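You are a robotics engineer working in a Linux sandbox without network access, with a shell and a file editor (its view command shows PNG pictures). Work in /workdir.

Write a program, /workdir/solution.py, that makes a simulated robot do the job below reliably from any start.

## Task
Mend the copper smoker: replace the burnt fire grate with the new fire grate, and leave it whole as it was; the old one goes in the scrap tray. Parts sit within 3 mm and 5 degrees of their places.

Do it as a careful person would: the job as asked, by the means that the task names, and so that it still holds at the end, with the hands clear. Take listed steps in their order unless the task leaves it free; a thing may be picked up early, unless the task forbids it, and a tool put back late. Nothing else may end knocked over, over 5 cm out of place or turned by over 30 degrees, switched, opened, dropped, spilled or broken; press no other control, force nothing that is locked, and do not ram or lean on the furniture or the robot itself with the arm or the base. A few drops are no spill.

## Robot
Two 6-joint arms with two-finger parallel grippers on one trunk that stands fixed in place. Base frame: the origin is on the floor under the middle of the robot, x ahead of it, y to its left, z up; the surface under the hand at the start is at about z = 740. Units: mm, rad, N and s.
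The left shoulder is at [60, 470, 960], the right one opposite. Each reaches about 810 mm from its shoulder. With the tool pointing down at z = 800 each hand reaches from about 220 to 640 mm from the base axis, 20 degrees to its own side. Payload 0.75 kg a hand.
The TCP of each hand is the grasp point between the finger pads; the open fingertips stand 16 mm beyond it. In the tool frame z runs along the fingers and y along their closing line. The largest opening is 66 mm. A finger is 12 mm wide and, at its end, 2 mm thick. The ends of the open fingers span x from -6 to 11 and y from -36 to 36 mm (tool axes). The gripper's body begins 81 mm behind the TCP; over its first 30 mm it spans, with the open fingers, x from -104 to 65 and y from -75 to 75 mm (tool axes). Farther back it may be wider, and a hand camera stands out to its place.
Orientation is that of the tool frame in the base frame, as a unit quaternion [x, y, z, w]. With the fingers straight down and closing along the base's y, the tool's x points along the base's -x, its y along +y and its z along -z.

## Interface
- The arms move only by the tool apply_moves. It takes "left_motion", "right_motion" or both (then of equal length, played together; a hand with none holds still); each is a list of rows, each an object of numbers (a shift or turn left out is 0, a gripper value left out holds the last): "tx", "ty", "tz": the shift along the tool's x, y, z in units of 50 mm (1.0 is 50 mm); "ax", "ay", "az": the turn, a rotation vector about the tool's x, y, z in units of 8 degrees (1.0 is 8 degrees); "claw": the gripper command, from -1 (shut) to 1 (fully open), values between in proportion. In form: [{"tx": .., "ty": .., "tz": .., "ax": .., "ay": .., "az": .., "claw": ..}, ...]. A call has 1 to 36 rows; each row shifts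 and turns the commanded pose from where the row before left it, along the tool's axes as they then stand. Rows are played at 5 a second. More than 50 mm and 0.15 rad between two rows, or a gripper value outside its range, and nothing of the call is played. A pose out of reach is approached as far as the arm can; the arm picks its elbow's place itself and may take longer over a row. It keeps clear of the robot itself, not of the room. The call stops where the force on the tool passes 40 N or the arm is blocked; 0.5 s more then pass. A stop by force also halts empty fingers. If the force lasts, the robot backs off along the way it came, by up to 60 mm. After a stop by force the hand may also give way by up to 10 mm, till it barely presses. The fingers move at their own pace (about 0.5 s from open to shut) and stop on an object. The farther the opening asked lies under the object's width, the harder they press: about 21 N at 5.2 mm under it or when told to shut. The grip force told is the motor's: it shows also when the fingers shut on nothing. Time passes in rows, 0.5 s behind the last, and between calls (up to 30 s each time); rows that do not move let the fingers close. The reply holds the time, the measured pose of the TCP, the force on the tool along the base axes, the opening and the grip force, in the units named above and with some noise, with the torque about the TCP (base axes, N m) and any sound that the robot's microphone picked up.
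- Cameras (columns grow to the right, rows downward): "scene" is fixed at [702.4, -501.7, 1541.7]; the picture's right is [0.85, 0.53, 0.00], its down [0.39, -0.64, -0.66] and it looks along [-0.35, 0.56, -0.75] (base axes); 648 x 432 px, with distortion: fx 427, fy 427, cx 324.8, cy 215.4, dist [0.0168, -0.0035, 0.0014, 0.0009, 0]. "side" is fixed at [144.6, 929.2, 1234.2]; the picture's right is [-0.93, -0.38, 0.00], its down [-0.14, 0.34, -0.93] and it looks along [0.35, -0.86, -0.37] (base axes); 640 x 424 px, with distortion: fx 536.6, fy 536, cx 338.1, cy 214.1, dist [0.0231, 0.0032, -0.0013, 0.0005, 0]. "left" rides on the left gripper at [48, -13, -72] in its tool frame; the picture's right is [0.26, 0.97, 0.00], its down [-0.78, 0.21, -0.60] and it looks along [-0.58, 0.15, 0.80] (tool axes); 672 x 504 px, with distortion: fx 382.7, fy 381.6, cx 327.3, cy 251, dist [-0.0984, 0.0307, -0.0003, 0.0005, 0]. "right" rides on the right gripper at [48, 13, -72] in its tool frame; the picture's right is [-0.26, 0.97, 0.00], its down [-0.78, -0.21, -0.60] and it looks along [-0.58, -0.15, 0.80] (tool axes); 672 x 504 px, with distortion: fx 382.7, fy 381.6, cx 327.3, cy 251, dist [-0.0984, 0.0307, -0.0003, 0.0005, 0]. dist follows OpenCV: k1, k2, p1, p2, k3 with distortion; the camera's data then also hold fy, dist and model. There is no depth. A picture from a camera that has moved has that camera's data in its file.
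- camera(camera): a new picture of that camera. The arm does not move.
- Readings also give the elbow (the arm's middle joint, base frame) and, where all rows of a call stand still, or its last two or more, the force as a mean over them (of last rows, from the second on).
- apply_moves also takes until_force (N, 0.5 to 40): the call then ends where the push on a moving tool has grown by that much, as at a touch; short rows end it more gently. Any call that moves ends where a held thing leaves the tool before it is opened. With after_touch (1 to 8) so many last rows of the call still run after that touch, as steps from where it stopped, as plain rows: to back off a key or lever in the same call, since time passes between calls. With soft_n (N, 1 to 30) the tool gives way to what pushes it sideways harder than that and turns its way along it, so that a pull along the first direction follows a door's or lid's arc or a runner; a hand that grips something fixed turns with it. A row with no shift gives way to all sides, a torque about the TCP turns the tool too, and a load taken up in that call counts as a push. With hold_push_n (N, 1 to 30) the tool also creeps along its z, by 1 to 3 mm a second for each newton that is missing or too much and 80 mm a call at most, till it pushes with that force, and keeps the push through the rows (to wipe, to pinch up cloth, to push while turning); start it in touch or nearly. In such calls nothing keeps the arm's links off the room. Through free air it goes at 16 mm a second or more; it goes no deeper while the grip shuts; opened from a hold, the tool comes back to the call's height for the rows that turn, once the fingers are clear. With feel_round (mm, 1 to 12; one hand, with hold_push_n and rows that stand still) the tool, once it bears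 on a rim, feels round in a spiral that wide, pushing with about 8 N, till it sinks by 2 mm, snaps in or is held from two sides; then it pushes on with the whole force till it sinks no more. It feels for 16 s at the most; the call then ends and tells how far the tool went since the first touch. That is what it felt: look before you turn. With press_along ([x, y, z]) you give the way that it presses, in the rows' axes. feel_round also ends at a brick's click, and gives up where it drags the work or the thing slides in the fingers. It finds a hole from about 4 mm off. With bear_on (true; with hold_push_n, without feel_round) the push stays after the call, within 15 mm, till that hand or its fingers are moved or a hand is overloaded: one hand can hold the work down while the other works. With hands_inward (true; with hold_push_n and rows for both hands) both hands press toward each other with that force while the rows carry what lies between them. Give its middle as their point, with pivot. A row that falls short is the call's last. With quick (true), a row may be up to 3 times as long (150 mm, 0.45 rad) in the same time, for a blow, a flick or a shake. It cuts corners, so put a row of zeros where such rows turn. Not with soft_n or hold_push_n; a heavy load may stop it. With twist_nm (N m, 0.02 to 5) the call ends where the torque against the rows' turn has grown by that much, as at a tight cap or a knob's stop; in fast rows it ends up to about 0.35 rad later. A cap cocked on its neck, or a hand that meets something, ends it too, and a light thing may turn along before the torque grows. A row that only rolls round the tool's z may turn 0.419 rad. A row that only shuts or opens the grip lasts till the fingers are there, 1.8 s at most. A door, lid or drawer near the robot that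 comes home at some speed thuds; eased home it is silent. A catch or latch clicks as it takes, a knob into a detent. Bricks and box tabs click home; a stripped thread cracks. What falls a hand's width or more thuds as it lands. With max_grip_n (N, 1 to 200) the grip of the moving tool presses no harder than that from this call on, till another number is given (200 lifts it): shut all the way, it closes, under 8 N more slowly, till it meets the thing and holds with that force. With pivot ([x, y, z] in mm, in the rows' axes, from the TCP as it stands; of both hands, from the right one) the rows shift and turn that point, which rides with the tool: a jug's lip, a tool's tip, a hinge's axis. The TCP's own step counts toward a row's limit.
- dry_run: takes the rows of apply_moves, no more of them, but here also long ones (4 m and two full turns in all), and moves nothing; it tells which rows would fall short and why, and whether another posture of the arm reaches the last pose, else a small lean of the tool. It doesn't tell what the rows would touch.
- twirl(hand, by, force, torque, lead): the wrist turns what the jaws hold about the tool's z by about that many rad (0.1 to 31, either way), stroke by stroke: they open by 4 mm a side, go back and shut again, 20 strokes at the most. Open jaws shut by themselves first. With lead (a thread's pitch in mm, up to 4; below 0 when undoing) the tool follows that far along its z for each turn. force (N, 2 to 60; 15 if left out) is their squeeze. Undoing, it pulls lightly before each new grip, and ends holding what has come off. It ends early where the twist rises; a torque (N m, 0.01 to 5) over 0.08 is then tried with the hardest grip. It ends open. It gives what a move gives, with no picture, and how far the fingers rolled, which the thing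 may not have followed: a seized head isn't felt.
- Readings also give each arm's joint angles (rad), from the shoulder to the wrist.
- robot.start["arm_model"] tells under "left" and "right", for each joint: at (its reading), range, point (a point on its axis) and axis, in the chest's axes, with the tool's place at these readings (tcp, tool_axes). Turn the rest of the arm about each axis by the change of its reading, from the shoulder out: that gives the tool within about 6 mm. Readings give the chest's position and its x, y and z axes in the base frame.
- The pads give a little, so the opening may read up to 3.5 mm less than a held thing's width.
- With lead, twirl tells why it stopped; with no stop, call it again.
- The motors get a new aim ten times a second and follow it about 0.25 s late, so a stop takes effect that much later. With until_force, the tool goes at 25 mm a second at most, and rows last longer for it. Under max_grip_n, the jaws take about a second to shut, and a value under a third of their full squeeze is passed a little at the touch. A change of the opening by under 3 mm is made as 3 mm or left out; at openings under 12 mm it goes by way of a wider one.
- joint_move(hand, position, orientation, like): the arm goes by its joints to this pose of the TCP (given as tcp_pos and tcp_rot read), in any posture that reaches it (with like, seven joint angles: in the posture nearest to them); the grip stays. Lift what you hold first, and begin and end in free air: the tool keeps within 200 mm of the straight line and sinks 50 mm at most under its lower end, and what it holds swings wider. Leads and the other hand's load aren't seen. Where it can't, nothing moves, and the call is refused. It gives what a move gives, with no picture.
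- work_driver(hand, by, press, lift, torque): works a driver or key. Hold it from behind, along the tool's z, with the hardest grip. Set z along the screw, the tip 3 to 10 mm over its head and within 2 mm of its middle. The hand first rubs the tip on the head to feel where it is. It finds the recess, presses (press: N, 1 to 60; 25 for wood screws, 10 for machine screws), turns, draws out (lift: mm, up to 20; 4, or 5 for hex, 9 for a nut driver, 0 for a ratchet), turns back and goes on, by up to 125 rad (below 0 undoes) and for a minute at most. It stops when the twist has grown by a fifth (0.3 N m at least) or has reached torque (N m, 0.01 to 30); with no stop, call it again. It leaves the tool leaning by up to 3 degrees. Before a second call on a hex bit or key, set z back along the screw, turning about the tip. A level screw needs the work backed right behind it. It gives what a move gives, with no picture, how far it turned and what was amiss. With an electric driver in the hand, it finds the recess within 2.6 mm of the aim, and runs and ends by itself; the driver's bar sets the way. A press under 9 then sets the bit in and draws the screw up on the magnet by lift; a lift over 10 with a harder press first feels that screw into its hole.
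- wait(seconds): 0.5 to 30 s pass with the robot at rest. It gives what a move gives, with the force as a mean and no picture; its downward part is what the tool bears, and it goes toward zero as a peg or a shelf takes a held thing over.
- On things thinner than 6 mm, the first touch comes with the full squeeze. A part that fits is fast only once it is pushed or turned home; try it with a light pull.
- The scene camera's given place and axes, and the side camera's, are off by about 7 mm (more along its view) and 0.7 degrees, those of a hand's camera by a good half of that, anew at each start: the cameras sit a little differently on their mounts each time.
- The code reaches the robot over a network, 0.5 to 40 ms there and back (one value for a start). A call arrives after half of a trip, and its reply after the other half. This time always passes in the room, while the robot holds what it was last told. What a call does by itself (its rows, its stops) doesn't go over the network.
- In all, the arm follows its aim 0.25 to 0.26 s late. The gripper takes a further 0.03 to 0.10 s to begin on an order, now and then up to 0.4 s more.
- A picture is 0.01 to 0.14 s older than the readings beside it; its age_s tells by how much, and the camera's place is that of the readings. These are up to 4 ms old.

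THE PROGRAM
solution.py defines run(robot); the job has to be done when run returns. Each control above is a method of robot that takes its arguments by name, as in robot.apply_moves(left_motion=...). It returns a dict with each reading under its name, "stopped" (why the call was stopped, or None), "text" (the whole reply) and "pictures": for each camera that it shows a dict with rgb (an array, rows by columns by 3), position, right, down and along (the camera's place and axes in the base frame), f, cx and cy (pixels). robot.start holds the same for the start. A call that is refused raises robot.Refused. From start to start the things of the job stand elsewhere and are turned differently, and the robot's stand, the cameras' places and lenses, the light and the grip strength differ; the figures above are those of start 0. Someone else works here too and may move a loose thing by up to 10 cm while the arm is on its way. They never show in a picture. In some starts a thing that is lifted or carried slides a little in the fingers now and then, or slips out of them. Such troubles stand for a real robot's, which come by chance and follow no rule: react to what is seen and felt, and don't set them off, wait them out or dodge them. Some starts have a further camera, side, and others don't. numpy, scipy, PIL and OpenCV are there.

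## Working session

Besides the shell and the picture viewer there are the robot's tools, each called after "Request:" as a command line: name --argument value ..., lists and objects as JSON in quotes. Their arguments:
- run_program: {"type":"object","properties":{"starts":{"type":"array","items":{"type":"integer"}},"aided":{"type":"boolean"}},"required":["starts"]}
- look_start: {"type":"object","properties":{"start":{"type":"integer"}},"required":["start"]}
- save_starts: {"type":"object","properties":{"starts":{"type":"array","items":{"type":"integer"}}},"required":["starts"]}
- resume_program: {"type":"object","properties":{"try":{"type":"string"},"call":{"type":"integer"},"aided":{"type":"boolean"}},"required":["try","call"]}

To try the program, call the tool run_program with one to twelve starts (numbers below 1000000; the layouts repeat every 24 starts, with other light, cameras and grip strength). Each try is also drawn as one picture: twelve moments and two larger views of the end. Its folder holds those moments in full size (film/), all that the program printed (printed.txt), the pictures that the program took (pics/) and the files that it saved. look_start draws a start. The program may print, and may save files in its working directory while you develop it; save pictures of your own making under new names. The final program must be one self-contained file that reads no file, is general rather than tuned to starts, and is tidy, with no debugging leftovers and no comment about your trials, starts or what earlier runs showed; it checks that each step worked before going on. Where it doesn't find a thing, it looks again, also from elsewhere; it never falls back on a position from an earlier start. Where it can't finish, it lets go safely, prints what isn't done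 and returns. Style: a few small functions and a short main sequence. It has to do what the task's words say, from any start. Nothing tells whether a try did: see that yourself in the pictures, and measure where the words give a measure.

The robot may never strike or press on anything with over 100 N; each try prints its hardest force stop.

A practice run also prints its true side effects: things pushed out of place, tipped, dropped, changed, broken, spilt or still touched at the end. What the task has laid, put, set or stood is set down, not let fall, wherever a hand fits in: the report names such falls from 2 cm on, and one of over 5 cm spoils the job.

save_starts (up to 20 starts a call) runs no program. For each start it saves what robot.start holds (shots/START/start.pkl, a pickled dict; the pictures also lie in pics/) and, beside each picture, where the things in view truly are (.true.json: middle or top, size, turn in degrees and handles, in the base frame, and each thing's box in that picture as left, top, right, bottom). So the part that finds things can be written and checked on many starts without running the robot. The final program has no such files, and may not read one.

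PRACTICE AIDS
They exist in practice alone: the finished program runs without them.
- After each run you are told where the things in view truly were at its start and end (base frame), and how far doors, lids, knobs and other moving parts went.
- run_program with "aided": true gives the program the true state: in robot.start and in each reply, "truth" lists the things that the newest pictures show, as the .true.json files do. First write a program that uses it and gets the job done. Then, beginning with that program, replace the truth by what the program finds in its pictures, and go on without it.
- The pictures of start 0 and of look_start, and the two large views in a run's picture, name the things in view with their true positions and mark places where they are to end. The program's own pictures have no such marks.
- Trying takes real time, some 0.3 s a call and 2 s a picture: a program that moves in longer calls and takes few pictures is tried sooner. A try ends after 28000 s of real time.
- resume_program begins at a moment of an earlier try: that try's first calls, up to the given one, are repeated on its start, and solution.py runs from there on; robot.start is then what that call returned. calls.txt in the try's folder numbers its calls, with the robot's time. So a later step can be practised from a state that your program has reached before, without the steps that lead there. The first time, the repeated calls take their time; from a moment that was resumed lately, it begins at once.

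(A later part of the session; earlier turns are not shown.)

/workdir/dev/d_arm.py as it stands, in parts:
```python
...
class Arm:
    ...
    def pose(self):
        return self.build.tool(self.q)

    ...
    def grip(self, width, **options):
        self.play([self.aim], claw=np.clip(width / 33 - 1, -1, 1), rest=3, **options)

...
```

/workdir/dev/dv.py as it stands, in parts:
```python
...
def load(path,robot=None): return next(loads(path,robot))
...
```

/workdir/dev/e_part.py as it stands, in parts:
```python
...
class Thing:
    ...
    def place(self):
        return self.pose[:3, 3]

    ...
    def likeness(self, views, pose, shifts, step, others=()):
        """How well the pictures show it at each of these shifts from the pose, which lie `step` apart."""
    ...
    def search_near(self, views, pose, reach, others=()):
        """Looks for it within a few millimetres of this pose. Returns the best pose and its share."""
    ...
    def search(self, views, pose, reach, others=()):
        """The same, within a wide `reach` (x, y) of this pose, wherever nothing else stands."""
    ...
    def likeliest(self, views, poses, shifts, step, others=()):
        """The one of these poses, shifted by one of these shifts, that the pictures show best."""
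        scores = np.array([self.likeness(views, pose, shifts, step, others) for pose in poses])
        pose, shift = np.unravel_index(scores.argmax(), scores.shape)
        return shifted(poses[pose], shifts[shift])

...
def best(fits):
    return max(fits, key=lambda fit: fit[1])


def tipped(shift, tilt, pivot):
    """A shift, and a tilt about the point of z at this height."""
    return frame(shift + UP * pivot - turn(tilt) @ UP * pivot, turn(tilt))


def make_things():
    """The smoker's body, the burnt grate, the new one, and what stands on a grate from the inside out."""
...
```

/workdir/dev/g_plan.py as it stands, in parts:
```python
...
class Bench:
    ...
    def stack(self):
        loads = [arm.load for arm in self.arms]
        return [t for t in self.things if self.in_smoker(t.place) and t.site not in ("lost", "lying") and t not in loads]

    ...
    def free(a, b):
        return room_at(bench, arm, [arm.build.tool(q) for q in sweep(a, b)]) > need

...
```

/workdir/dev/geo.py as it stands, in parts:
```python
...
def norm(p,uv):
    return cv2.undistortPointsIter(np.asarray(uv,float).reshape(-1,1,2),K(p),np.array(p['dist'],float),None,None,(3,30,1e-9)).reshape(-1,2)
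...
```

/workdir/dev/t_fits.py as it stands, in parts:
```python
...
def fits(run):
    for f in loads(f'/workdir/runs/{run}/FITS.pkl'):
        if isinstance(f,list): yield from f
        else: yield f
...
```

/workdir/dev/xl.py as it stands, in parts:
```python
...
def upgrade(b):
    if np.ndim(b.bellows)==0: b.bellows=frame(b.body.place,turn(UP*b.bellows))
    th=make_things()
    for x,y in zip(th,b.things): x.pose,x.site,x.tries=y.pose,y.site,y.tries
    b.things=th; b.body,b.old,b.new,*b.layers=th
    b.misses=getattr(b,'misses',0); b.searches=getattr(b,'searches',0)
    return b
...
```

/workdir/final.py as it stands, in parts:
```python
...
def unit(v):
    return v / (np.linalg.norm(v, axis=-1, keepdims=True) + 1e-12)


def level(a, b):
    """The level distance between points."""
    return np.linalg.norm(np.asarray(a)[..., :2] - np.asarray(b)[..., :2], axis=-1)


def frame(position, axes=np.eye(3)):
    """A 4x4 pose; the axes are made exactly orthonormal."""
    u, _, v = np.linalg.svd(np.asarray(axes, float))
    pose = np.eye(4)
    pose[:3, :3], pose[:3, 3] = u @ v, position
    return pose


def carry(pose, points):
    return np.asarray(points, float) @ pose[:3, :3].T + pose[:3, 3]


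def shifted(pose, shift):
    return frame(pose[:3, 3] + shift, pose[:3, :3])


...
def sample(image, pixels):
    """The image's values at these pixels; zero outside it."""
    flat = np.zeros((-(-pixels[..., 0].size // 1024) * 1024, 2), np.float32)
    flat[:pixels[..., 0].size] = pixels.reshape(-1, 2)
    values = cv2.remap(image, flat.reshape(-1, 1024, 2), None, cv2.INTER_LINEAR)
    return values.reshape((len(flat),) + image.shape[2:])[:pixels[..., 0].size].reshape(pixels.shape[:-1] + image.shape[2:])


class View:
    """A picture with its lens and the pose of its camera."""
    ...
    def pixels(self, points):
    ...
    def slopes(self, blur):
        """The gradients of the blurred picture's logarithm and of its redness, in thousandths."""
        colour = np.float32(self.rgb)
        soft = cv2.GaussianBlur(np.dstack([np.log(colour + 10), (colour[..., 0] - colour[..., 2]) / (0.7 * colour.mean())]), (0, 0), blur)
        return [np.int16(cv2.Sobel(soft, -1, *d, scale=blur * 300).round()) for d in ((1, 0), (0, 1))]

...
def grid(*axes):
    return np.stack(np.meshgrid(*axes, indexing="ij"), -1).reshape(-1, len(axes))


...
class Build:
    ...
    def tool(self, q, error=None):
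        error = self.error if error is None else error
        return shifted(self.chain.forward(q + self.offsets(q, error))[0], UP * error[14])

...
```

View /workdir/v/a.png

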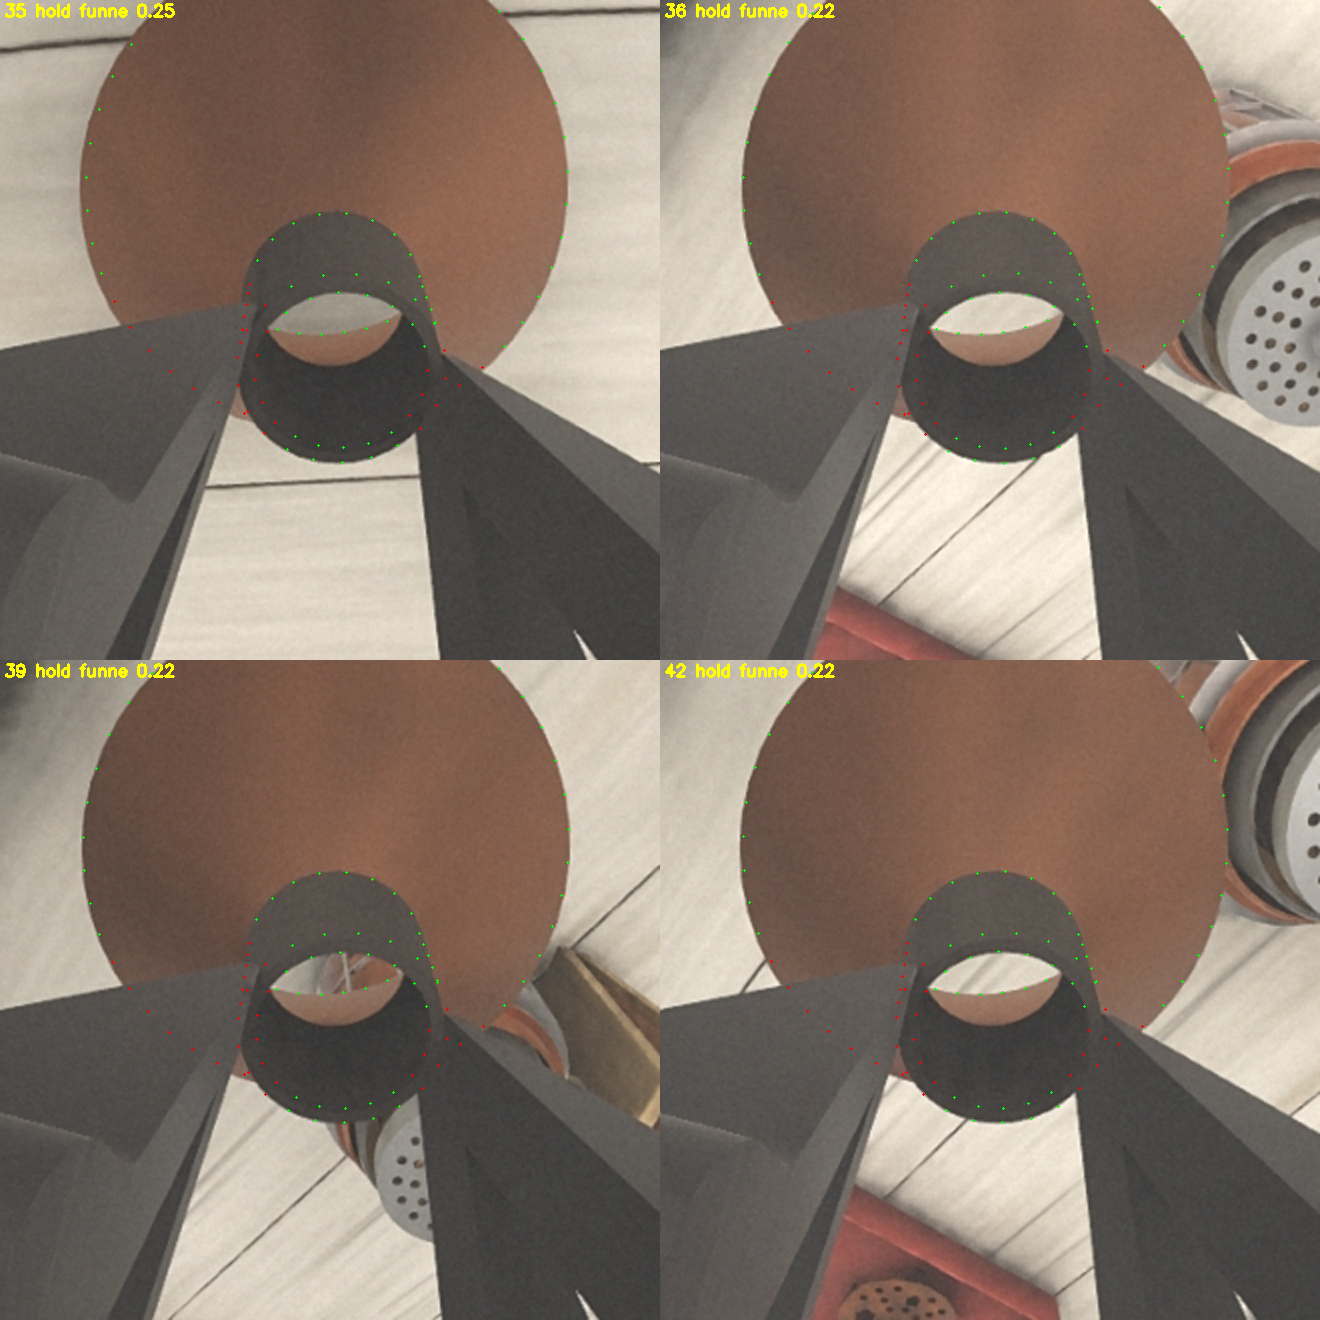

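```bash
cd /workdir; cat > /tmp/s.py <<'E'
import glob,re,numpy as np,collections
S=collections.defaultdict(list)
for f in sorted(glob.glob('runs/0*/log.txt')):
    n=int(f[5:8])
    if n<24 or n in range(44,60) and n!=54: continue
    L=open(f).read().split('\n')
    for i,l in enumerate(L):
        m=re.match(r'hold (\w+) @(\S+) (\S+) (\S+) d\((\S+) (\S+) (\S+)\) t\((\S+) (\S+)\) (\S+)',l)
        if m:
            d=np.array(m.groups()[4:7],float); s=float(m[10]); S[m[1]].append(s)
            if d[2]<-3.5 or np.hypot(*d[:2])>7 or s<0.33: print(f[5:-8],i,l[:90])
        if 'slipped' in l: print(f[5:-8],i,'SLIP',l[7:30],'| prev:',L[i-1][:40])
for k,v in S.items(): print(k,len(v),np.percentile(v,[1,5,10,50,90]).round(2))
E
python3 /tmp/s.py | cut -c1-150 | tail -120
```

```text
024_start24 85 hold new @634.0 46.6 775.1 d(-0.4 -0.0 0.1) t(1.1 -1.0) 0.30 F(-1.0 0.1 -4.6) n199 pop
024_start24 86 hold new @460.8 400.9 785.7 d(0.1 -0.7 -0.2) t(0.1 0.2) 0.30 F(1.1 -1.0 3.9) n202 pop
024_start24 134 SLIP the fuel cartridge slip | prev: grip fue @359.6 599.2 742.5 d(-0.3 -0.1 
024_start24 142 SLIP the fuel cartridge slip | prev: grip fue @361.7 602.7 743.0 d(0.8 0.6 0.
024_start27 70 hold bur @257.4 4.3 750.5 d(-1.7 1.7 -3.7) t(1.3 -2.1) 0.70 F(-1.9 6.9 -4.9) n171 pop
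024_start28 23 hold spa @381.3 500.7 783.5 d(0.3 0.0 -4.1) t(-1.1 0.1) 0.52 F(0.6 0.0 3.9) n95 pop
024_start28 72 hold bur @294.7 -4.1 768.6 d(1.7 -1.0 0.1) t(0.7 1.9) 0.27 F(-0.3 -0.3 -6.4) n186 
024_start28 73 hold bur @441.3 -274.1 793.8 d(-1.9 -1.2 6.8) t(4.0 2.5) 0.27 F(4.3 2.4 3.7) n188 
024_start31 10 SLIP the funnel top slipped  | prev: hold fun @436.6 215.5 922.2 d(-0.6 -1.1 
024_start31 105 hold lin @383.8 517.2 779.0 d(-0.8 -0.0 -11.9) t(-2.0 -0.2) 0.10 F(1.5 -5.1 12.3) n186 pop
024_start31 107 hold lin @382.5 510.9 768.9 d(-12.3 -1.3 -12.9) t(1.2 0.3) 0.14 F(2.6 -0.6 5.7) n189 popth
024_start31 108 hold lin @380.8 516.5 785.0 d(-0.2 0.1 0.1) t(-0.1 0.2) 0.06 F(-8.2 -3.2 5.9) n191 popthud
024_start31 110 hold lin @382.7 514.1 767.2 d(-13.1 -1.2 -12.5) t(0.8 -0.2) 0.10 F(2.2 -1.4 6.5) n194 popt
024_start31 111 hold lin @362.3 516.6 772.1 d(-16.6 -2.8 -11.7) t(6.7 1.0) 0.13 F(-7.5 -1.5 2.6) n196 popt
024_start31 113 hold lin @382.6 515.3 775.3 d(-12.4 -2.1 -12.6) t(1.1 0.2) 0.14 F(5.9 -0.1 6.2) n200 popth
024_start31 114 hold lin @380.3 520.9 785.3 d(0.7 0.1 -0.0) t(-0.2 -0.3) 0.05 F(-8.7 -1.5 3.3) n202 popthu
024_start31 116 hold lin @381.6 512.3 774.2 d(-15.7 -2.7 -12.9) t(2.5 0.7) 0.18 F(6.4 -1.3 5.1) n206 popth
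024_start31 117 hold lin @361.3 516.8 774.5 d(-17.8 -3.0 -9.6) t(6.7 1.2) 0.12 F(-9.0 -1.7 2.8) n208 popth
024_start31 119 hold lin @381.1 512.6 775.4 d(-16.9 -2.5 -12.2) t(3.3 0.5) 0.18 F(6.1 -0.4 4.5) n212 popth
024_start31 120 hold lin @362.7 517.3 772.4 d(-16.7 -2.8 -11.5) t(6.9 1.1) 0.14 F(-8.4 -1.8 0.0) n214 popt
024_start31 122 hold lin @382.2 514.6 774.1 d(-17.8 -2.3 -12.3) t(2.8 0.2) 0.19 F(5.8 0.0 4.3) n218 popthu
024_start31 123 hold lin @383.2 521.8 772.8 d(2.5 0.3 -11.9) t(-2.2 -0.4) 0.09 F(-9.0 -1.2 1.2) n220 popth
024_start31 125 hold lin @381.8 514.0 779.1 d(-15.6 -1.8 -7.5) t(2.4 0.6) 0.17 F(5.1 -1.0 3.5) n224 popthu
024_start31 126 hold lin @361.8 516.4 774.2 d(-16.5 -2.6 -11.0) t(7.5 1.3) 0.16 F(-9.4 -1.6 0.9) n226 popt
024_start31 128 hold lin @381.9 514.1 766.0 d(-13.1 -1.5 -12.0) t(2.6 0.1) 0.23 F(-1.5 -1.2 -5.2) n229 pop
024_start31 130 hold lin @381.6 512.6 764.9 d(-13.7 -1.6 -12.0) t(2.7 0.6) 0.23 F(-1.1 -1.4 -6.4) n232 pop
024_start31 131 SLIP the liner slipped out o | prev: hold lin @381.6 512.6 764.9 d(-13.7 -1.6
029_start42 85 hold new @595.0 42.7 774.0 d(-2.2 2.5 4.5) t(-1.3 0.3) 0.21 F(-3.0 1.9 -6.8) n199 
029_start43 22 hold spa @340.5 480.7 780.7 d(0.5 0.0 -4.9) t(-0.9 0.1) 0.71 F(1.6 0.4 4.5) n88 
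029_start43 48 hold lin @294.4 600.9 780.3 d(-1.2 -1.5 -4.9) t(1.1 0.8) 0.97 F(0.8 0.8 3.5) n127 
029_start43 60 hold bur @339.9 122.2 866.9 d(6.6 -7.0 2.2) t(-2.0 2.3) 0.48 F(0.5 -0.8 -6.0) n147 
033_start49 65 hold lin @258.6 717.2 778.0 d(0.0 -1.8 -6.5) t(0.2 1.5) 0.92 F(1.6 1.6 3.3) n151 
033_start49 79 hold bur @258.8 -4.8 775.2 d(1.0 -1.5 -8.6) t(0.3 -0.0) 0.68 F(1.3 -1.2 3.4) n172 
033_start50 69 hold bur @261.0 -3.5 773.7 d(4.1 -5.0 -8.4) t(-2.4 3.3) 0.59 F(1.4 -2.7 3.5) n160 
033_start51 66 hold bur @375.1 129.2 866.3 d(5.2 -5.1 1.2) t(-1.9 1.5) 0.41 F(-1.8 1.0 -6.0) n162 
033_start53 51 hold lin @315.4 145.1 887.6 d(-0.6 -0.5 -6.5) t(-0.0 0.0) 0.89 F(-0.1 -0.1 -7.2) n134 
033_start55 64 hold bur @299.3 -1.1 768.1 d(2.6 -3.1 -3.7) t(-0.3 -0.2) 0.63 F(4.2 -6.8 1.9) n155 
038_start52 38 hold fue @301.3 582.5 778.5 d(0.0 0.0 -6.8) t(0.1 -0.1) 0.80 F(1.0 -0.8 4.4) n113 
038_start52 51 SLIP the liner slipped out o | prev: grip lin @379.0 157.3 763.6 d(-0.0 -0.5 
038_start52 76 hold bur @379.5 155.8 863.0 d(5.5 -4.6 -3.1) t(-1.0 0.9) 0.54 F(-0.6 -0.5 -6.8) n169 
038_start52 150 hold fue @279.9 92.9 892.8 d(-0.7 0.4 -6.9) t(0.7 -0.4) 0.77 F(-5.0 9.9 -4.9) n292 
038_start52 192 hold spa @282.6 94.4 903.1 d(-0.1 0.1 -5.7) t(0.3 -0.6) 0.64 F(-5.5 9.5 -2.6) n366 
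038_start56 135 hold new @365.9 259.0 892.8 d(-5.8 5.9 -2.5) t(3.4 -3.2) 0.63 F(8.3 -6.1 1.5) n285 
038_start57 8 hold fun @448.1 106.9 926.0 d(-0.6 2.1 0.8) t(0.6 -1.0) 0.27 F(-15.0 14.0 -8.7) n68 pop
038_start57 64 hold bur @449.2 103.2 871.0 d(5.6 -5.8 0.9) t(-2.2 2.4) 0.49 F(-14.8 14.2 -6.8) n161 
038_start57 158 hold lin @351.3 35.4 892.8 d(-2.1 -0.7 -6.9) t(1.6 -0.1) 0.93 F(-11.3 19.8 -9.6) n331 
038_start57 190 hold fue @367.1 41.6 895.3 d(0.0 0.3 -6.3) t(0.1 -0.4) 0.72 F(-11.8 17.5 -9.4) n381 
038_start57 238 hold spa @446.5 103.4 906.9 d(0.1 -0.3 -5.9) t(-1.1 1.6) 0.72 F(13.6 -14.0 0.5) n463 
038_start59 63 hold bur @438.3 97.6 869.3 d(2.5 -4.7 -4.4) t(1.2 -0.3) 0.49 F(-14.8 14.4 -8.7) n150 
038_start62 50 SLIP the liner slipped out o | prev: grip lin @407.4 112.3 761.1 d(-2.7 -0.1 
038_start62 61 SLIP the liner slipped out o | prev: grip lin @398.9 108.6 763.8 d(-1.1 -0.5 
038_start62 86 hold bur @400.6 106.6 866.8 d(1.1 -1.5 -3.8) t(-0.2 0.1) 0.65 F(-9.1 9.4 -6.9) n183 
038_start62 239 SLIP the funnel top slipped  | prev: hold fun @323.9 299.4 789.5 d(0.8 0.3 -0
038_start62 249 SLIP the funnel top slipped  | prev: grip fun @306.3 310.9 740.1 d(-0.0 0.3 -
fun 151 [0.48 0.54 0.56 0.65 0.73]
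spa 151 [0.48 0.52 0.56 0.69 0.76]
fue 169 [0.41 0.71 0.72 0.77 0.8 ]
lin 196 [0.09 0.16 0.73 0.88 0.96]
bur 161 [0.31 0.45 0.48 0.61 0.71]
new 219 [0.32 0.48 0.61 0.73 0.82]
```

```bash
cd /workdir; cat > /tmp/s2.py <<'E'
import glob,re,numpy as np,collections
S=collections.defaultdict(list)
for f in sorted(glob.glob('runs/0*/log.txt')):
    n=int(f[5:8])
    if n not in (29,33,38,54): continue
    L=open(f).read().split('\n')
    for i,l in enumerate(L):
        m=re.match(r'(rec| \+) (\w+) @(\S+) (\S+) (\S+) d\((\S+) (\S+) (\S+)\) t\((\S+) (\S+)\) (\S+)',l)
        if m:
            d=np.array(m.groups()[5:8],float); s=float(m[11]); z=float(m[5])
            S[m[2],m[1],'up' if z>742.5+(m[2] in('bur','new'))*0 else 'tab'].append((s,f[5:-8],i))
for k,v in sorted(S.items()): print(k,len(v),np.percentile([x[0] for x in v],[10,50]).round(2),[(a,b[:3]+b[-2:],c) for a,b,c in sorted(v)[:7]])
E
python3 /tmp/s2.py | cut -c1-220
```

```text
('bur', ' +', 'up') 44 [0.39 0.42] [(0.35, '03355', 61), (0.36, '03351', 64), (0.37, '02941', 59), (0.37, '02945', 57), (0.39, '03354', 63), (0.39, '03861', 62), (0.39, '03861', 64)]
('bur', 'rec', 'tab') 108 [0.62 0.67] [(0.08, '03856', 77), (0.56, '03861', 71), (0.58, '03355', 67), (0.59, '02947', 175), (0.59, '03350', 73), (0.6, '03861', 76), (0.61, '02941', 65)]
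('bur', 'rec', 'up') 22 [0.58 0.64] [(0.07, '03856', 81), (0.57, '03861', 84), (0.58, '02942', 72), (0.6, '02943', 82), (0.6, '03858', 84), (0.61, '03856', 96), (0.62, '02941', 77)]
('fue', 'rec', 'tab') 55 [0.8  0.84] [(0.41, '03353', 147), (0.42, '03353', 142), (0.76, '03355', 207), (0.78, '03354', 151), (0.8, '02941', 124), (0.8, '02944', 133), (0.8, '02946', 142)]
('fue', 'rec', 'up') 90 [0.8  0.85] [(0.74, '02943', 31), (0.75, '03355', 32), (0.76, '03354', 34), (0.78, '02944', 31), (0.79, '02945', 32), (0.79, '03353', 152), (0.79, '03852', 34)]
('fun', 'rec', 'tab') 79 [0.1  0.73] [(0.04, '03862', 258), (0.06, '02940', 167), (0.06, '03862', 240), (0.06, '03862', 252), (0.06, '03862', 264), (0.07, '03862', 254), (0.07, '03862', 256)]
('fun', 'rec', 'up') 119 [0.67 0.75] [(0.03, '03862', 250), (0.07, '03862', 260), (0.08, '03352', 68), (0.08, '03352', 105), (0.1, '03352', 31), (0.1, '03352', 216), (0.11, '03352', 142)]
('lin', 'rec', 'tab') 66 [0.7  0.81] [(0.05, '03857', 144), (0.06, '03857', 148), (0.62, '03350', 59), (0.63, '03350', 127), (0.67, '03859', 54), (0.69, '03859', 122), (0.7, '03351', 57)]
('lin', 'rec', 'up') 79 [0.7  0.79] [(0.61, '03350', 153), (0.62, '03351', 159), (0.66, '03349', 163), (0.68, '03354', 145), (0.68, '03858', 49), (0.69, '03856', 233), (0.69, '03858', 47)]
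('new', ' +', 'tab') 2 [0.56 0.62] [(0.54, '02944', 109), (0.69, '03349', 139)]
('new', ' +', 'up') 19 [0.62 0.68] [(0.6, '03354', 121), (0.61, '03858', 118), (0.62, '03355', 177), (0.63, '03351', 129), (0.64, '02945', 98), (0.66, '03350', 123), (0.67, '02943', 110)]
('new', 'rec', 'tab') 106 [0.64 0.74] [(0.04, '03349', 106), (0.06, '03349', 102), (0.07, '02946', 82), (0.07, '03350', 92), (0.08, '03350', 96), (0.12, '02946', 86), (0.42, '02942', 78)]
('new', 'rec', 'up') 3 [0.69 0.75] [(0.67, '03354', 101), (0.75, '03354', 89), (0.77, '02942', 94)]
('smo', ' +', 'tab') 336 [0.   0.94] [(0.0, '02941', 5), (0.0, '02942', 5), (0.0, '02943', 5), (0.0, '02945', 5), (0.0, '03352', 5), (0.0, '03352', 33), (0.0, '03352', 42)]
('smo', 'rec', 'tab') 413 [0.09 0.82] [(0.0, '02941', 106), (0.0, '02942', 117), (0.0, '02943', 119), (0.0, '02945', 107), (0.0, '03353', 118), (0.0, '03353', 204), (0.0, '03353', 209)]
('spa', 'rec', 'tab') 73 [0.6  0.69] [(0.05, '02943', 154), (0.06, '02943', 158), (0.06, '03858', 171), (0.07, '03858', 175), (0.56, '03354', 171), (0.57, '03351', 29), (0.59, '03354', 28)]
('spa', 'rec', 'up') 67 [0.7  0.74] [(0.66, '03351', 19), (0.67, '03354', 18), (0.67, '03354', 20), (0.68, '03861', 19), (0.69, '03351', 206), (0.69, '03859', 16), (0.7, '02942', 163)]
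```

```bash
cd /workdir; cat > dev/t_false.py <<'E'
"""share that an absent part gets in/on the smoker"""
from t_fits import *
import sys,collections
R=collections.defaultdict(list)
for run in sys.argv[1:]:
    for f in fits(run):
        tag,thing,p,share,views,others,line=f
        if tag!='rec' or share<0.4: continue
        allt=[thing,*others]; body=[t for t in allt if t.name[:3]=='smo']
        if not body or level(p[:3,3],body[0].place)>30: continue
        body=body[0]
        if views[0].free.mean()<0.5 and 0: continue
        st=[t for t in allt if level(t.place,body.place)<30 and abs(t.place[2]-TABLE-t.seat)<8]
        if any(t.place[2]>TABLE+t.seat+20 for t in allt): continue
        names=[t.name for t in st]
        th=make_things()
        nxt=next((t for t in th[3:] if t.name not in names),None)
        if not any('grate' in n for n in names): nxt=th[2]
        if nxt is None: continue
        others=[t for t in allt if t.name!=nxt.name]
        nxt.pose=frame([*body.place[:2],TABLE+nxt.seat])
        a=nxt.search_near(views,nxt.pose,6,others); w=nxt.search(views,nxt.pose,(120,120),others)
        R[nxt.name].append((a[1],w[1] if level(w[0][:3,3],body.place)<40 else 0))
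for k,v in R.items():
    v=np.array(v); print(k,len(v),'near',np.sort(v[:,0])[-6:],'wide',np.sort(v[:,1])[-6:])
E
time (./py dev/t_false.py 033_start48 033_start49 033_start50 033_start51 > /tmp/o1 & ./py dev/t_false.py 038_start56 038_start57 038_start58 038_start59 > /tmp/o2; wait); cat /tmp/o1 /tmp/o2
```

```text
funnel top 13 near [0.29 0.29 0.29 0.3  0.31 0.33] wide [0.29 0.3  0.3  0.31 0.31 0.32]
spark screen 25 near [0.42 0.43 0.45 0.46 0.48 0.52] wide [0.45 0.45 0.45 0.46 0.47 0.52]
fuel cartridge 20 near [0.16 0.17 0.17 0.28 0.36 0.36] wide [0.26 0.27 0.28 0.36 0.36 0.38]
liner 21 near [0.44 0.45 0.45 0.46 0.48 0.53] wide [0.43 0.46 0.46 0.48 0.49 0.53]
funnel top 14 near [0.26 0.26 0.27 0.27 0.28 0.3 ] wide [0.27 0.27 0.28 0.29 0.3  0.31]
spark screen 25 near [0.48 0.49 0.5  0.5  0.51 0.52] wide [0.46 0.47 0.48 0.51 0.52 0.52]
fuel cartridge 20 near [0.25 0.28 0.3  0.31 0.36 0.37] wide [0.33 0.35 0.36 0.37 0.47 0.49]
liner 17 near [0.5  0.56 0.59 0.63 0.65 0.69] wide [0.5  0.54 0.56 0.63 0.65 0.68]
new grate 3 near [0.39 0.47 0.49] wide [0.4  0.47 0.49]
real	1m17.147s
user	2m23.933s
sys	0m1.971s
```

```bash
cd /workdir; sed -i 's/^        R\[nxt.name\].append.*/&\n        if a[1]>0.38 and nxt.name[:3] in("new","lin"): IM.append((a[1]+(nxt.name[:3]=="new"),draw((run[-2:],nxt,a[0],a[1],views,others,line),crop=300,scale=1.3)))/; s/^R=collections.*/&; IM=[]/' dev/t_false.py; echo "mont([i for s,i in sorted(IM,key=lambda x:-x[0])[:9]],3,'/workdir/v/a.png')" >> dev/t_false.py; ./py dev/t_false.py 038_start56 038_start57 038_start58 038_start59 >/dev/null
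```

```text
(no output)
```

View /workdir/v/a.png

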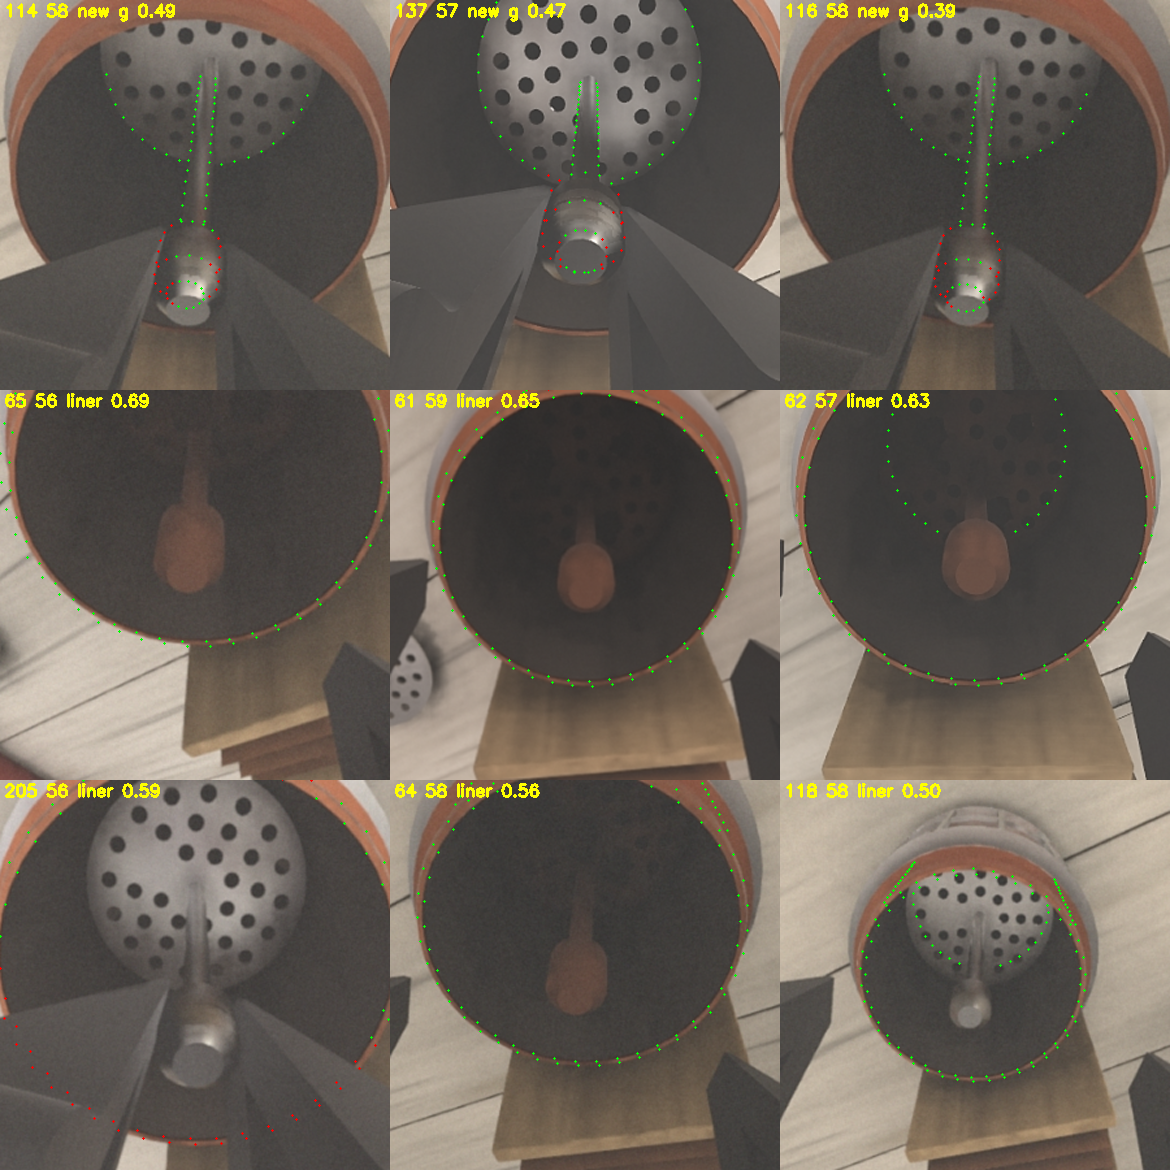

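```bash
cd /workdir; ls runs/*/lying.pkl runs/*/stock*.pkl; cat > dev/t_hunt2.py <<'E'
from xl import *
import sys,time
for path in sys.argv[1:]:
    o=load(path); V,b=o[0],upgrade(o[1])
    print(path,[(t.name[:3],t.site) for t in b.things])
    for t in b.things[1:]:
        if t.site=='smoker' and t is not b.stack()[-1] : continue
        keep=t.pose; others=[x for x in b.things if x is not t and x.site!='lost']
        t.pose=b.body.pose; t0=time.time()
        f=[t.search(V,shifted(b.body.pose,UP*h),(20,20),others) for h in (t.seat,*t.gates)]
        print('  ',t.name,t.site,[(round(s,2),(p[:3,3]-b.body.place).round(0)) for p,s in f],round(time.time()-t0))
        t.pose=keep
E
(./py dev/t_hunt2.py runs/039_start62/lying.pkl runs/040_start57/lying.pkl > /tmp/o1 2>&1 & ./py dev/t_hunt2.py runs/041_start59/lying.pkl runs/042_start61/lying.pkl > /tmp/o2 2>&1; wait); cat /tmp/o1 /tmp/o2 | sed 's/array//g; s/np.float64//g' | cut -c1-200
```

```text
runs/039_start62/lying.pkl
runs/040_start57/lying.pkl
runs/041_start59/lying.pkl
runs/042_start61/lying.pkl
runs/045_start57/stock1.pkl
runs/047_start61/stock1.pkl
runs/054_start40/stock1.pkl
runs/054_start44/stock1.pkl
runs/054_start51/stock1.pkl
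runs/054_start55/stock1.pkl
runs/055_start40/stock1.pkl
Still running in the background as job /tmp/bash_jobs.1000/06027158d111 (pid 14741).
```

```bash
cd /workdir; cat /tmp/o1 /tmp/o2 | cut -c1-200; ps aux | grep t_hunt2 | head; free -m
```

```text
agent    14771  0.0  0.0   4320  2644 ?        S    16:28   0:00 grep t_hunt2
               total        used        free      shared  buff/cache   available
Mem:            3984         749        2998          13         472        3234
Swap:              0           0           0
```

```bash
cd /workdir; kill -- -$(cat /tmp/bash_jobs.1000/06027158d111/pid); cat > dev/t_hunt2.py <<'E'
from xl import *
import sys,time,b_see
b_see.View.slopes=b_see.lru_cache(maxsize=60)(b_see.View.slopes.__wrapped__)
for path in sys.argv[1:]:
    o=load(path); V,b=o[0],upgrade(o[1])
    V=[v for v in V if sample(v.free,v.pixels(b.body.place[None]+UP*130))[0]>0.9]
    print(path,len(V),[(t.name[:3],t.site) for t in b.things],flush=True)
    st=b.stack()
    for t in [st[-1]]+[t for t in b.layers if t not in st][:1]:
        keep=t.pose; others=[x for x in b.things if x is not t and x.site!='lost']
        t.pose=b.body.pose; t0=time.time()
        f=[t.search(V,shifted(b.body.pose,UP*h),(20,20),others) for h in (t.seat,*t.gates)]
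        print('  ',t.name,t.site,[(round(s,2),(p[:3,3]-b.body.place).round(0)) for p,s in f],round(time.time()-t0),flush=True)
        t.pose=keep
E
(timeout 500 ./py dev/t_hunt2.py runs/039_start62/lying.pkl runs/040_start57/lying.pkl > /tmp/o1 2>&1 & timeout 500 ./py dev/t_hunt2.py runs/041_start59/lying.pkl runs/042_start61/lying.pkl > /tmp/o2 2>&1; wait); cat /tmp/o1 /tmp/o2 | sed 's/array//g; s/np.float64//g' | cut -c1-200
```

```text
runs/039_start62/lying.pkl 14 [('smo', 'smoker'), ('bur', 'tray'), ('new', 'smoker'), ('lin', 'smoker'), ('fue', 'smoker'), ('spa', 'smoker'), ('fun', 'table')]
   spark screen smoker [((0.7), ([  0.,  -1., 143.])), ((0.26), ([ -3.,   3., 150.]))] 10
   funnel top table [((0.21), ([ -7.,  11., 106.])), ((0.14), ([-16.,  12., 169.])), ((0.2), ([ -2.,  12., 118.]))] 19
runs/040_start57/lying.pkl 11 [('smo', 'smoker'), ('bur', 'smoker'), ('new', 'table'), ('lin', None), ('fue', 'table'), ('spa', 'table'), ('fun', 'table')]
   burnt grate smoker [((0.57), ([ 1., -1.,  4.])), ((0.15), ([ -2.,  11., 116.])), ((0.29), ([ -0.,  -2., 102.]))] 14
   liner None [((0.2), ([-3.,  6., 21.])), ((0.15), ([-14.,  15., 142.])), ((0.22), ([ -2.,   0., 119.]))] 15
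runs/041_start59/lying.pkl 11 [('smo', 'smoker'), ('bur', 'smoker'), ('new', None), ('lin', 'lost'), ('fue', 'lost'), ('spa', 'table'), ('fun', 'table')]
   burnt grate smoker [((0.52), ([-0., -0.,  5.])), ((0.17), ([ -9.,   5., 115.])), ((0.3), ([  0.,  -2., 102.]))] 12
   liner lost [((0.21), ([-8.,  8., 21.])), ((0.14), ([-26.,  10., 141.])), ((0.21), ([ -2.,   0., 119.]))] 14
runs/042_start61/lying.pkl 9 [('smo', 'smoker'), ('bur', 'smoker'), ('new', 'table'), ('lin', 'table'), ('fue', None), ('spa', 'table'), ('fun', 'table')]
   burnt grate smoker [((0.37), ([0., 0., 4.])), ((0.14), ([-10.,   0., 123.])), ((0.3), ([  0.,  -1., 102.]))] 13
   liner table [((0.21), ([-0.,  1., 21.])), ((0.15), ([ -0.,   6., 141.])), ((0.18), ([ -0.,   2., 116.]))] 13
```

```bash
cd /workdir; cat > dev/t_hold2.py <<'E'
from t_fits import *
import sys
for run in sys.argv[1:]:
    for f in fits(run):
        tag,th,p,share,views,others,line=f
        if tag!='hold': continue
        v=views[0]; pose=th.pose
        shifts = grid(np.arange(-9, 9.1, 1.5), [0], np.arange(-21, 6.1, 1.5)) @ pose[:3, :3].T
        swung = [pose @ tipped(0, [0, swing, 0], th.grip.height) for swing in np.arange(-0.16, 0.161, 0.02)]
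        l = th.likeliest([v], swung, shifts, 1.5, others)
        stayed, slid = (th.fit([v], start, [1.5, 1, 1.5, 0.015, 0.015], others, th.grip.height) for start in (pose, l))
        d=np.linalg.inv(pose)@slid[0]; j=np.linalg.norm(slid[0][:3,3]-stayed[0][:3,3])
        if slid[1]>stayed[1]+0.03 and j>2.5 or max(slid[1],stayed[1])<share-0.05:
            print(run[:3],run[-2:],line,th.name[:3],f'old {share:.2f} stay {stayed[1]:.2f} slid {slid[1]:.2f} jump {j:.0f}',(carry(d,UP*th.grip.height)-UP*th.grip.height).round(0),np.degrees(d[0,2]).round(0),'vs old %.1f'%np.linalg.norm(slid[0][:3,3]-p[:3,3]),flush=True)
E
time (timeout 560 ./py dev/t_hold2.py 059_start62 058_start40 033_start{48,49,50,51,53,54,55} 029_start42 > /tmp/o1 2>&1 & timeout 560 ./py dev/t_hold2.py 038_start{52,56,57,58,59,61,62} 029_start{43,45} > /tmp/o2 2>&1; wait); cat /tmp/o1 /tmp/o2 | cut -c1-120
```

```text
059 62 12 fun old 0.37 stay 0.21 slid 0.36 jump 10 [5. 1. 5.] -2.0 vs old 4.6
059 62 16 fun old 0.43 stay 0.15 slid 0.18 jump 10 [-2.  0. -1.] 5.0 vs old 8.9
059 62 23 fun old 0.40 stay 0.38 slid 0.43 jump 6 [-1.  1. -1.] 3.0 vs old 6.8
059 62 35 fun old 0.25 stay 0.08 slid 0.57 jump 19 [  1.  -0. -19.] 0.0 vs old 8.7
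059 62 36 fun old 0.22 stay 0.11 slid 0.63 jump 18 [  1.  -1. -18.] 0.0 vs old 7.4
059 62 39 fun old 0.22 stay 0.15 slid 0.58 jump 18 [  1.  -1. -18.] 0.0 vs old 6.3
059 62 42 fun old 0.22 stay 0.11 slid 0.59 jump 18 [  1.  -1. -18.] 0.0 vs old 6.9
033 48 193 fun old 0.76 stay 0.70 slid 0.67 jump 0 [-0. -0.  1.] -0.0 vs old 0.7
033 49 66 lin old 0.92 stay 0.40 slid 0.91 jump 6 [ 1.  0. -6.] 1.0 vs old 0.0
033 49 80 bur old 0.68 stay 0.27 slid 0.67 jump 8 [ 2.  0. -8.] -0.0 vs old 0.0
033 49 172 fue old 0.81 stay 0.41 slid 0.84 jump 3 [ 1. -0.  1.] -0.0 vs old 0.4
033 49 173 fue old 0.81 stay 0.43 slid 0.82 jump 3 [ 0. -0. -3.] 0.0 vs old 0.0
033 50 69 bur old 0.46 stay 0.41 slid 0.39 jump 2 [-1.  0.  2.] -1.0 vs old 4.4
033 50 70 bur old 0.59 stay 0.32 slid 0.59 jump 8 [ 2.  1. -7.] -1.0 vs old 2.2
033 51 53 lin old 0.86 stay 0.37 slid 0.87 jump 3 [ 1. -1. -1.] -1.0 vs old 0.0
033 51 67 bur old 0.41 stay 0.32 slid 0.41 jump 6 [-1.  0.  1.] -4.0 vs old 0.0
033 53 52 lin old 0.89 stay 0.46 slid 0.89 jump 7 [-1. -1. -6.] -0.0 vs old 0.0
033 53 66 bur old 0.67 stay 0.18 slid 0.58 jump 6 [ 4.  0. -2.] -1.0 vs old 0.5
033 53 209 fun old 0.64 stay 0.59 slid 0.58 jump 0 [0. 0. 0.] 0.0 vs old 0.3
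033 54 38 fue old 0.79 stay 0.32 slid 0.38 jump 2 [ 1. -0. -1.] 0.0 vs old 3.4
033 55 50 lin old 0.86 stay 0.18 slid 0.86 jump 5 [ 1. -1. -1.] -2.0 vs old 0.0
033 55 64 bur old 0.34 stay 0.37 slid 0.51 jump 4 [ 4.  0. -2.] 0.0 vs old 3.7
033 55 65 bur old 0.63 stay 0.36 slid 0.64 jump 3 [ 1.  1. -3.] -1.0 vs old 0.2
029 42 86 new old 0.21 stay 0.07 slid 0.24 jump 9 [-6.  0.  1.] 1.0 vs old 6.0
038 52 39 fue old 0.80 stay 0.36 slid 0.80 jump 6 [ 0. -0. -7.] 0.0 vs old 0.0
038 52 77 bur old 0.54 stay 0.32 slid 0.38 jump 4 [-2. -0.  3.] -2.0 vs old 7.0
038 52 151 fue old 0.77 stay 0.29 slid 0.77 jump 7 [ 0.  0. -7.] 0.0 vs old 0.0
038 52 193 spa old 0.64 stay 0.36 slid 0.66 jump 5 [ 0.  0. -5.] -0.0 vs old 0.1
038 56 54 lin old 0.71 stay 0.35 slid 0.88 jump 4 [-1.  1. -1.] -2.0 vs old 0.3
038 56 68 bur old 0.65 stay 0.34 slid 0.65 jump 5 [ 1.  1. -2.] -2.0 vs old 0.6
038 56 136 new old 0.63 stay 0.48 slid 0.63 jump 8 [ 3.  0. -3.] 5.0 vs old 0.3
038 56 179 new old 0.49 stay 0.41 slid 0.49 jump 8 [ 7.  1. -7.] 3.0 vs old 7.6
038 56 180 new old 0.43 stay 0.37 slid 0.42 jump 4 [ 9.  0. -3.] 6.0 vs old 0.2
038 57 10 fun old 0.61 stay 0.52 slid 0.31 jump 3 [ 2.  0. -4.] 2.0 vs old 2.7
038 57 51 lin old 0.91 stay 0.16 slid 0.91 jump 3 [ 2. -1. -2.] -1.0 vs old 0.0
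038 57 65 bur old 0.49 stay 0.23 slid 0.49 jump 8 [-1. -0.  1.] -4.0 vs old 0.1
038 57 159 lin old 0.93 stay 0.50 slid 0.93 jump 6 [-0. -0. -7.] 1.0 vs old 0.0
038 57 191 fue old 0.72 stay 0.33 slid 0.72 jump 6 [-0. -0. -6.] 0.0 vs old 0.0
038 57 239 spa old 0.72 stay 0.28 slid 0.71 jump 6 [-0. -0. -5.] -1.0 vs old 0.2
038 58 25 spa old 0.36 stay 0.11 slid 0.40 jump 4 [-0.  1.  4.] -1.0 vs old 1.5
038 58 26 spa old 0.50 stay 0.39 slid 0.43 jump 1 [ 1.  1. -1.] -2.0 vs old 0.2
038 58 67 bur old 0.51 stay 0.31 slid 0.44 jump 3 [-3.  0.  2.] -2.0 vs old 2.5
038 59 9 fun old 0.71 stay 0.66 slid 0.61 jump 1 [-0.  0.  1.] -1.0 vs old 0.7
038 59 64 bur old 0.49 stay 0.18 slid 0.63 jump 8 [ 3.  0. -5.] -1.0 vs old 0.8
038 61 67 bur old 0.53 stay 0.39 slid 0.51 jump 3 [ 3.  0. -3.] 1.0 vs old 0.1
038 61 102 new old 0.79 stay 0.68 slid 0.69 jump 2 [ 3. -0. -1.] 1.0 vs old 1.6
038 61 150 fue old 0.74 stay 0.74 slid 0.77 jump 3 [ 0. -0. -0.] -1.0 vs old 2.6
029 43 23 spa old 0.71 stay 0.32 slid 0.71 jump 5 [ 1.  0. -5.] -0.0 vs old 0.1
029 43 48 lin old 0.86 stay 0.40 slid 0.86 jump 3 [-0. -0. -0.] -2.0 vs old 0.0
029 43 49 lin old 0.97 stay 0.35 slid 0.97 jump 4 [ 1. -0. -5.] 1.0 vs old 0.1
029 43 61 bur old 0.48 stay 0.37 slid 0.46 jump 7 [-1. -0.  2.] -3.0 vs old 3.4
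029 45 36 fue old 0.71 stay 0.36 slid 0.70 jump 3 [1. 1. 3.] 0.0 vs old 0.0
029 45 49 lin old 0.90 stay 0.46 slid 0.90 jump 4 [ 1.  1. -0.] -2.0 vs old 0.0
029 45 62 bur old 0.52 stay 0.21 slid 0.43 jump 6 [ 1. -0. -1.] -2.0 vs old 1.5
real	2m11.563s
user	4m6.551s
sys	0m6.146s
```

```bash
cd /workdir; cat > dev/t_hold2.py <<'E'
from t_fits import *
import sys,time
R=[]
for run in sys.argv[1:]:
    for f in fits(run):
        tag,th,p,share,views,others,line=f
        if tag!='hold': continue
        v=views[0]; pose=th.pose
        fit=lambda start: th.fit([v], start, [1.5, 1, 1.5, 0.015, 0.015], others, th.grip.height)
        shifts = grid(np.arange(-9, 9.1, 1.5), [0], np.arange(-21, 6.1, 1.5)) @ pose[:3, :3].T
        swung = [pose @ tipped(0, [0, swing, 0], th.grip.height) for swing in np.arange(-0.16, 0.161, 0.02)]
        sc=np.array([th.likeness([v], q, shifts, 1.5, others) for q in swung])
        top=np.argsort(-sc.max(1))[:4]
        A=[fit(shifted(swung[k],shifts[sc[k].argmax()])) for k in top]
        stay=fit(pose); b=best([stay]+A)
        ray=unit(carry(b[0],UP*th.height)-v.eye)
        B=[fit(shifted(b[0],ray*d)) for d in (-2,0,2)]
        C=[fit(shifted(b[0],b[0][:3,1]*d)) for d in (-1.5,1.5)]
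        R.append([share,max(stay[1],A[0][1]),b[1],best([b]+B)[1],best([b]+C)[1],best([b]+B+C)[1]])
        e=best([b]+B+C); j=np.linalg.norm(e[0][:3,3]-best([stay,A[0]])[0][:3,3])
        if e[1]>R[-1][1]+0.12 or j>4: print(run[:3],run[-2:],line,th.name[:3],np.round(R[-1],2),f'stay {stay[1]:.2f} {j:.1f}',flush=True)
R=np.array(R); print(len(R),R.mean(0),(R<0.45).sum(0))
E
time (timeout 560 ./py dev/t_hold2.py 033_start{48,49,50,51,53,54,55} 029_start42 > /tmp/o1 2>&1 & timeout 560 ./py dev/t_hold2.py 038_start{52,56,57,58,59,61,62} 029_start{43,45} > /tmp/o2 2>&1; wait); cat /tmp/o1 /tmp/o2 | cut -c1-120
```

```text
033 49 79 bur [0.6  0.6  0.6  0.74 0.61 0.74] stay 0.60 3.0
033 49 136 new [0.48 0.46 0.49 0.49 0.49 0.49] stay 0.46 7.4
033 50 69 bur [0.46 0.41 0.45 0.48 0.49 0.49] stay 0.41 5.1
033 50 70 bur [0.59 0.59 0.59 0.73 0.76 0.76] stay 0.32 1.6
033 51 67 bur [0.41 0.41 0.49 0.55 0.53 0.55] stay 0.32 4.8
033 54 10 fun [0.57 0.57 0.6  0.71 0.65 0.71] stay 0.57 0.9
033 54 38 fue [0.79 0.38 0.4  0.76 0.4  0.76] stay 0.32 4.3
345 [0.74 0.74 0.74 0.75 0.75 0.75] [6 7 5 3 5 3]
038 52 77 bur [0.54 0.38 0.53 0.53 0.53 0.53] stay 0.32 8.3
038 56 160 new [0.47 0.5  0.51 0.55 0.51 0.55] stay 0.50 7.9
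038 56 180 new [0.43 0.42 0.5  0.56 0.5  0.56] stay 0.37 5.5
038 57 10 fun [0.61 0.52 0.64 0.65 0.64 0.65] stay 0.52 0.6
038 58 25 spa [0.36 0.4  0.41 0.79 0.8  0.8 ] stay 0.11 3.6
038 58 26 spa [0.5  0.43 0.75 0.76 0.75 0.76] stay 0.39 1.7
038 58 67 bur [0.51 0.44 0.51 0.56 0.51 0.56] stay 0.31 5.2
038 58 68 bur [0.48 0.49 0.62 0.64 0.64 0.64] stay 0.49 2.4
038 62 179 fue [0.74 0.75 0.78 0.79 0.78 0.79] stay 0.75 4.1
038 62 201 fue [0.71 0.72 0.75 0.75 0.75 0.75] stay 0.72 4.6
029 43 143 fue [0.37 0.38 0.38 0.38 0.38 0.38] stay 0.38 11.6
360 [0.72 0.72 0.73 0.74 0.73 0.74] [6 9 4 3 3 3]
real	2m27.161s
user	4m39.298s
sys	0m5.712s
```

```bash
cd /workdir; cat > /tmp/h.py <<'E'
from t_fits import *
import glob
for run in ['046_start57','048_start61','050_start62','051_start62','052_start62','053_start62','055_start40','056_start40','057_start40','058_start40','059_start62']:
  for f in fits(run):
    tag,th,p,share,views,others,line=f
    if tag!='hold': continue
    v=views[0]; pose=th.pose
    if abs(v.tool[:3,2]@pose[:3,2])>0.8: continue
    fit=lambda start: th.fit([v], start, [1.5, 1, 1.5, 0.015, 0.015], others, th.grip.height)
    shifts = grid(np.arange(-9, 9.1, 1.5), [0], np.arange(-21, 6.1, 1.5)) @ pose[:3, :3].T
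    swung = [pose @ tipped(0, [0, swing, 0], th.grip.height) for swing in np.arange(-0.16, 0.161, 0.02)]
    sc=np.array([th.likeness([v], q, shifts, 1.5, others) for q in swung])
    A=[fit(shifted(swung[k],shifts[sc[k].argmax()])) for k in np.argsort(-sc.max(1))[:4]]
    def ref(b):
        ray=unit(carry(b[0],UP*th.height)-v.eye); return best([b]+[fit(shifted(b[0],ray*d)) for d in (-2,0,2)])
    stay=ref(fit(pose)); slid=ref(best(A))
    g=lambda q:(carry(np.linalg.inv(pose)@q,UP*th.grip.height)-UP*th.grip.height).round(0)
    print(run[:3],line,th.name[:3],f'lean {np.degrees(np.arccos(-v.tool[:3,2]@pose[:3,2])):.0f} old {share:.2f} stay {stay[1]:.2f}',g(stay[0]),f'slid {slid[1]:.2f}',g(slid[0]),(slid[0]-pose)[:3,3].round(0))
E
./py /tmp/h.py 2>&1 | tail -40
```

```text
046 6 lin lean 42 old 0.10 stay 0.20 [-1. -1.  0.] slid 0.47 [-0.  0.  1.] [-1. -5. -4.]
046 7 lin lean 42 old 0.51 stay 0.31 [-2.  0. -1.] slid 0.51 [-1.  0. -1.] [-1.  4. -1.]
048 6 fue lean 58 old 0.77 stay 0.79 [-0. -0. -1.] slid 0.79 [-0. -0. -1.] [-0. -1. -0.]
048 7 fue lean 58 old 0.79 stay 0.80 [ 0. -1.  1.] slid 0.80 [ 0. -1.  1.] [ 0. -0.  1.]
053 6 fun lean 84 old 0.36 stay 0.03 [-0.  0.  0.] slid 0.14 [ 3. -1. -6.] [-13.   0. -13.]
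053 7 fun lean 52 old 0.41 stay 0.43 [0. 1. 0.] slid 0.51 [-3. -0.  1.] [-5. -1.  1.]
Traceback (most recent call last):
  File "/tmp/h.py", line 4, in <module>
    for f in fits(run):
             ~~~~^^^^^
  File "/workdir/dev/t_fits.py", line 26, in fits
    for f in loads(f'/workdir/runs/{run}/FITS.pkl'):
             ~~~~~^^^^^^^^^^^^^^^^^^^^^^^^^^^^^^^^^
  File "/workdir/dev/dv.py", line 38, in loads
    with open(path,'rb') as f:
         ~~~~^^^^^^^^^^^
FileNotFoundError: [Errno 2] No such file or directory: '/workdir/runs/055_start40/FITS.pkl'
```

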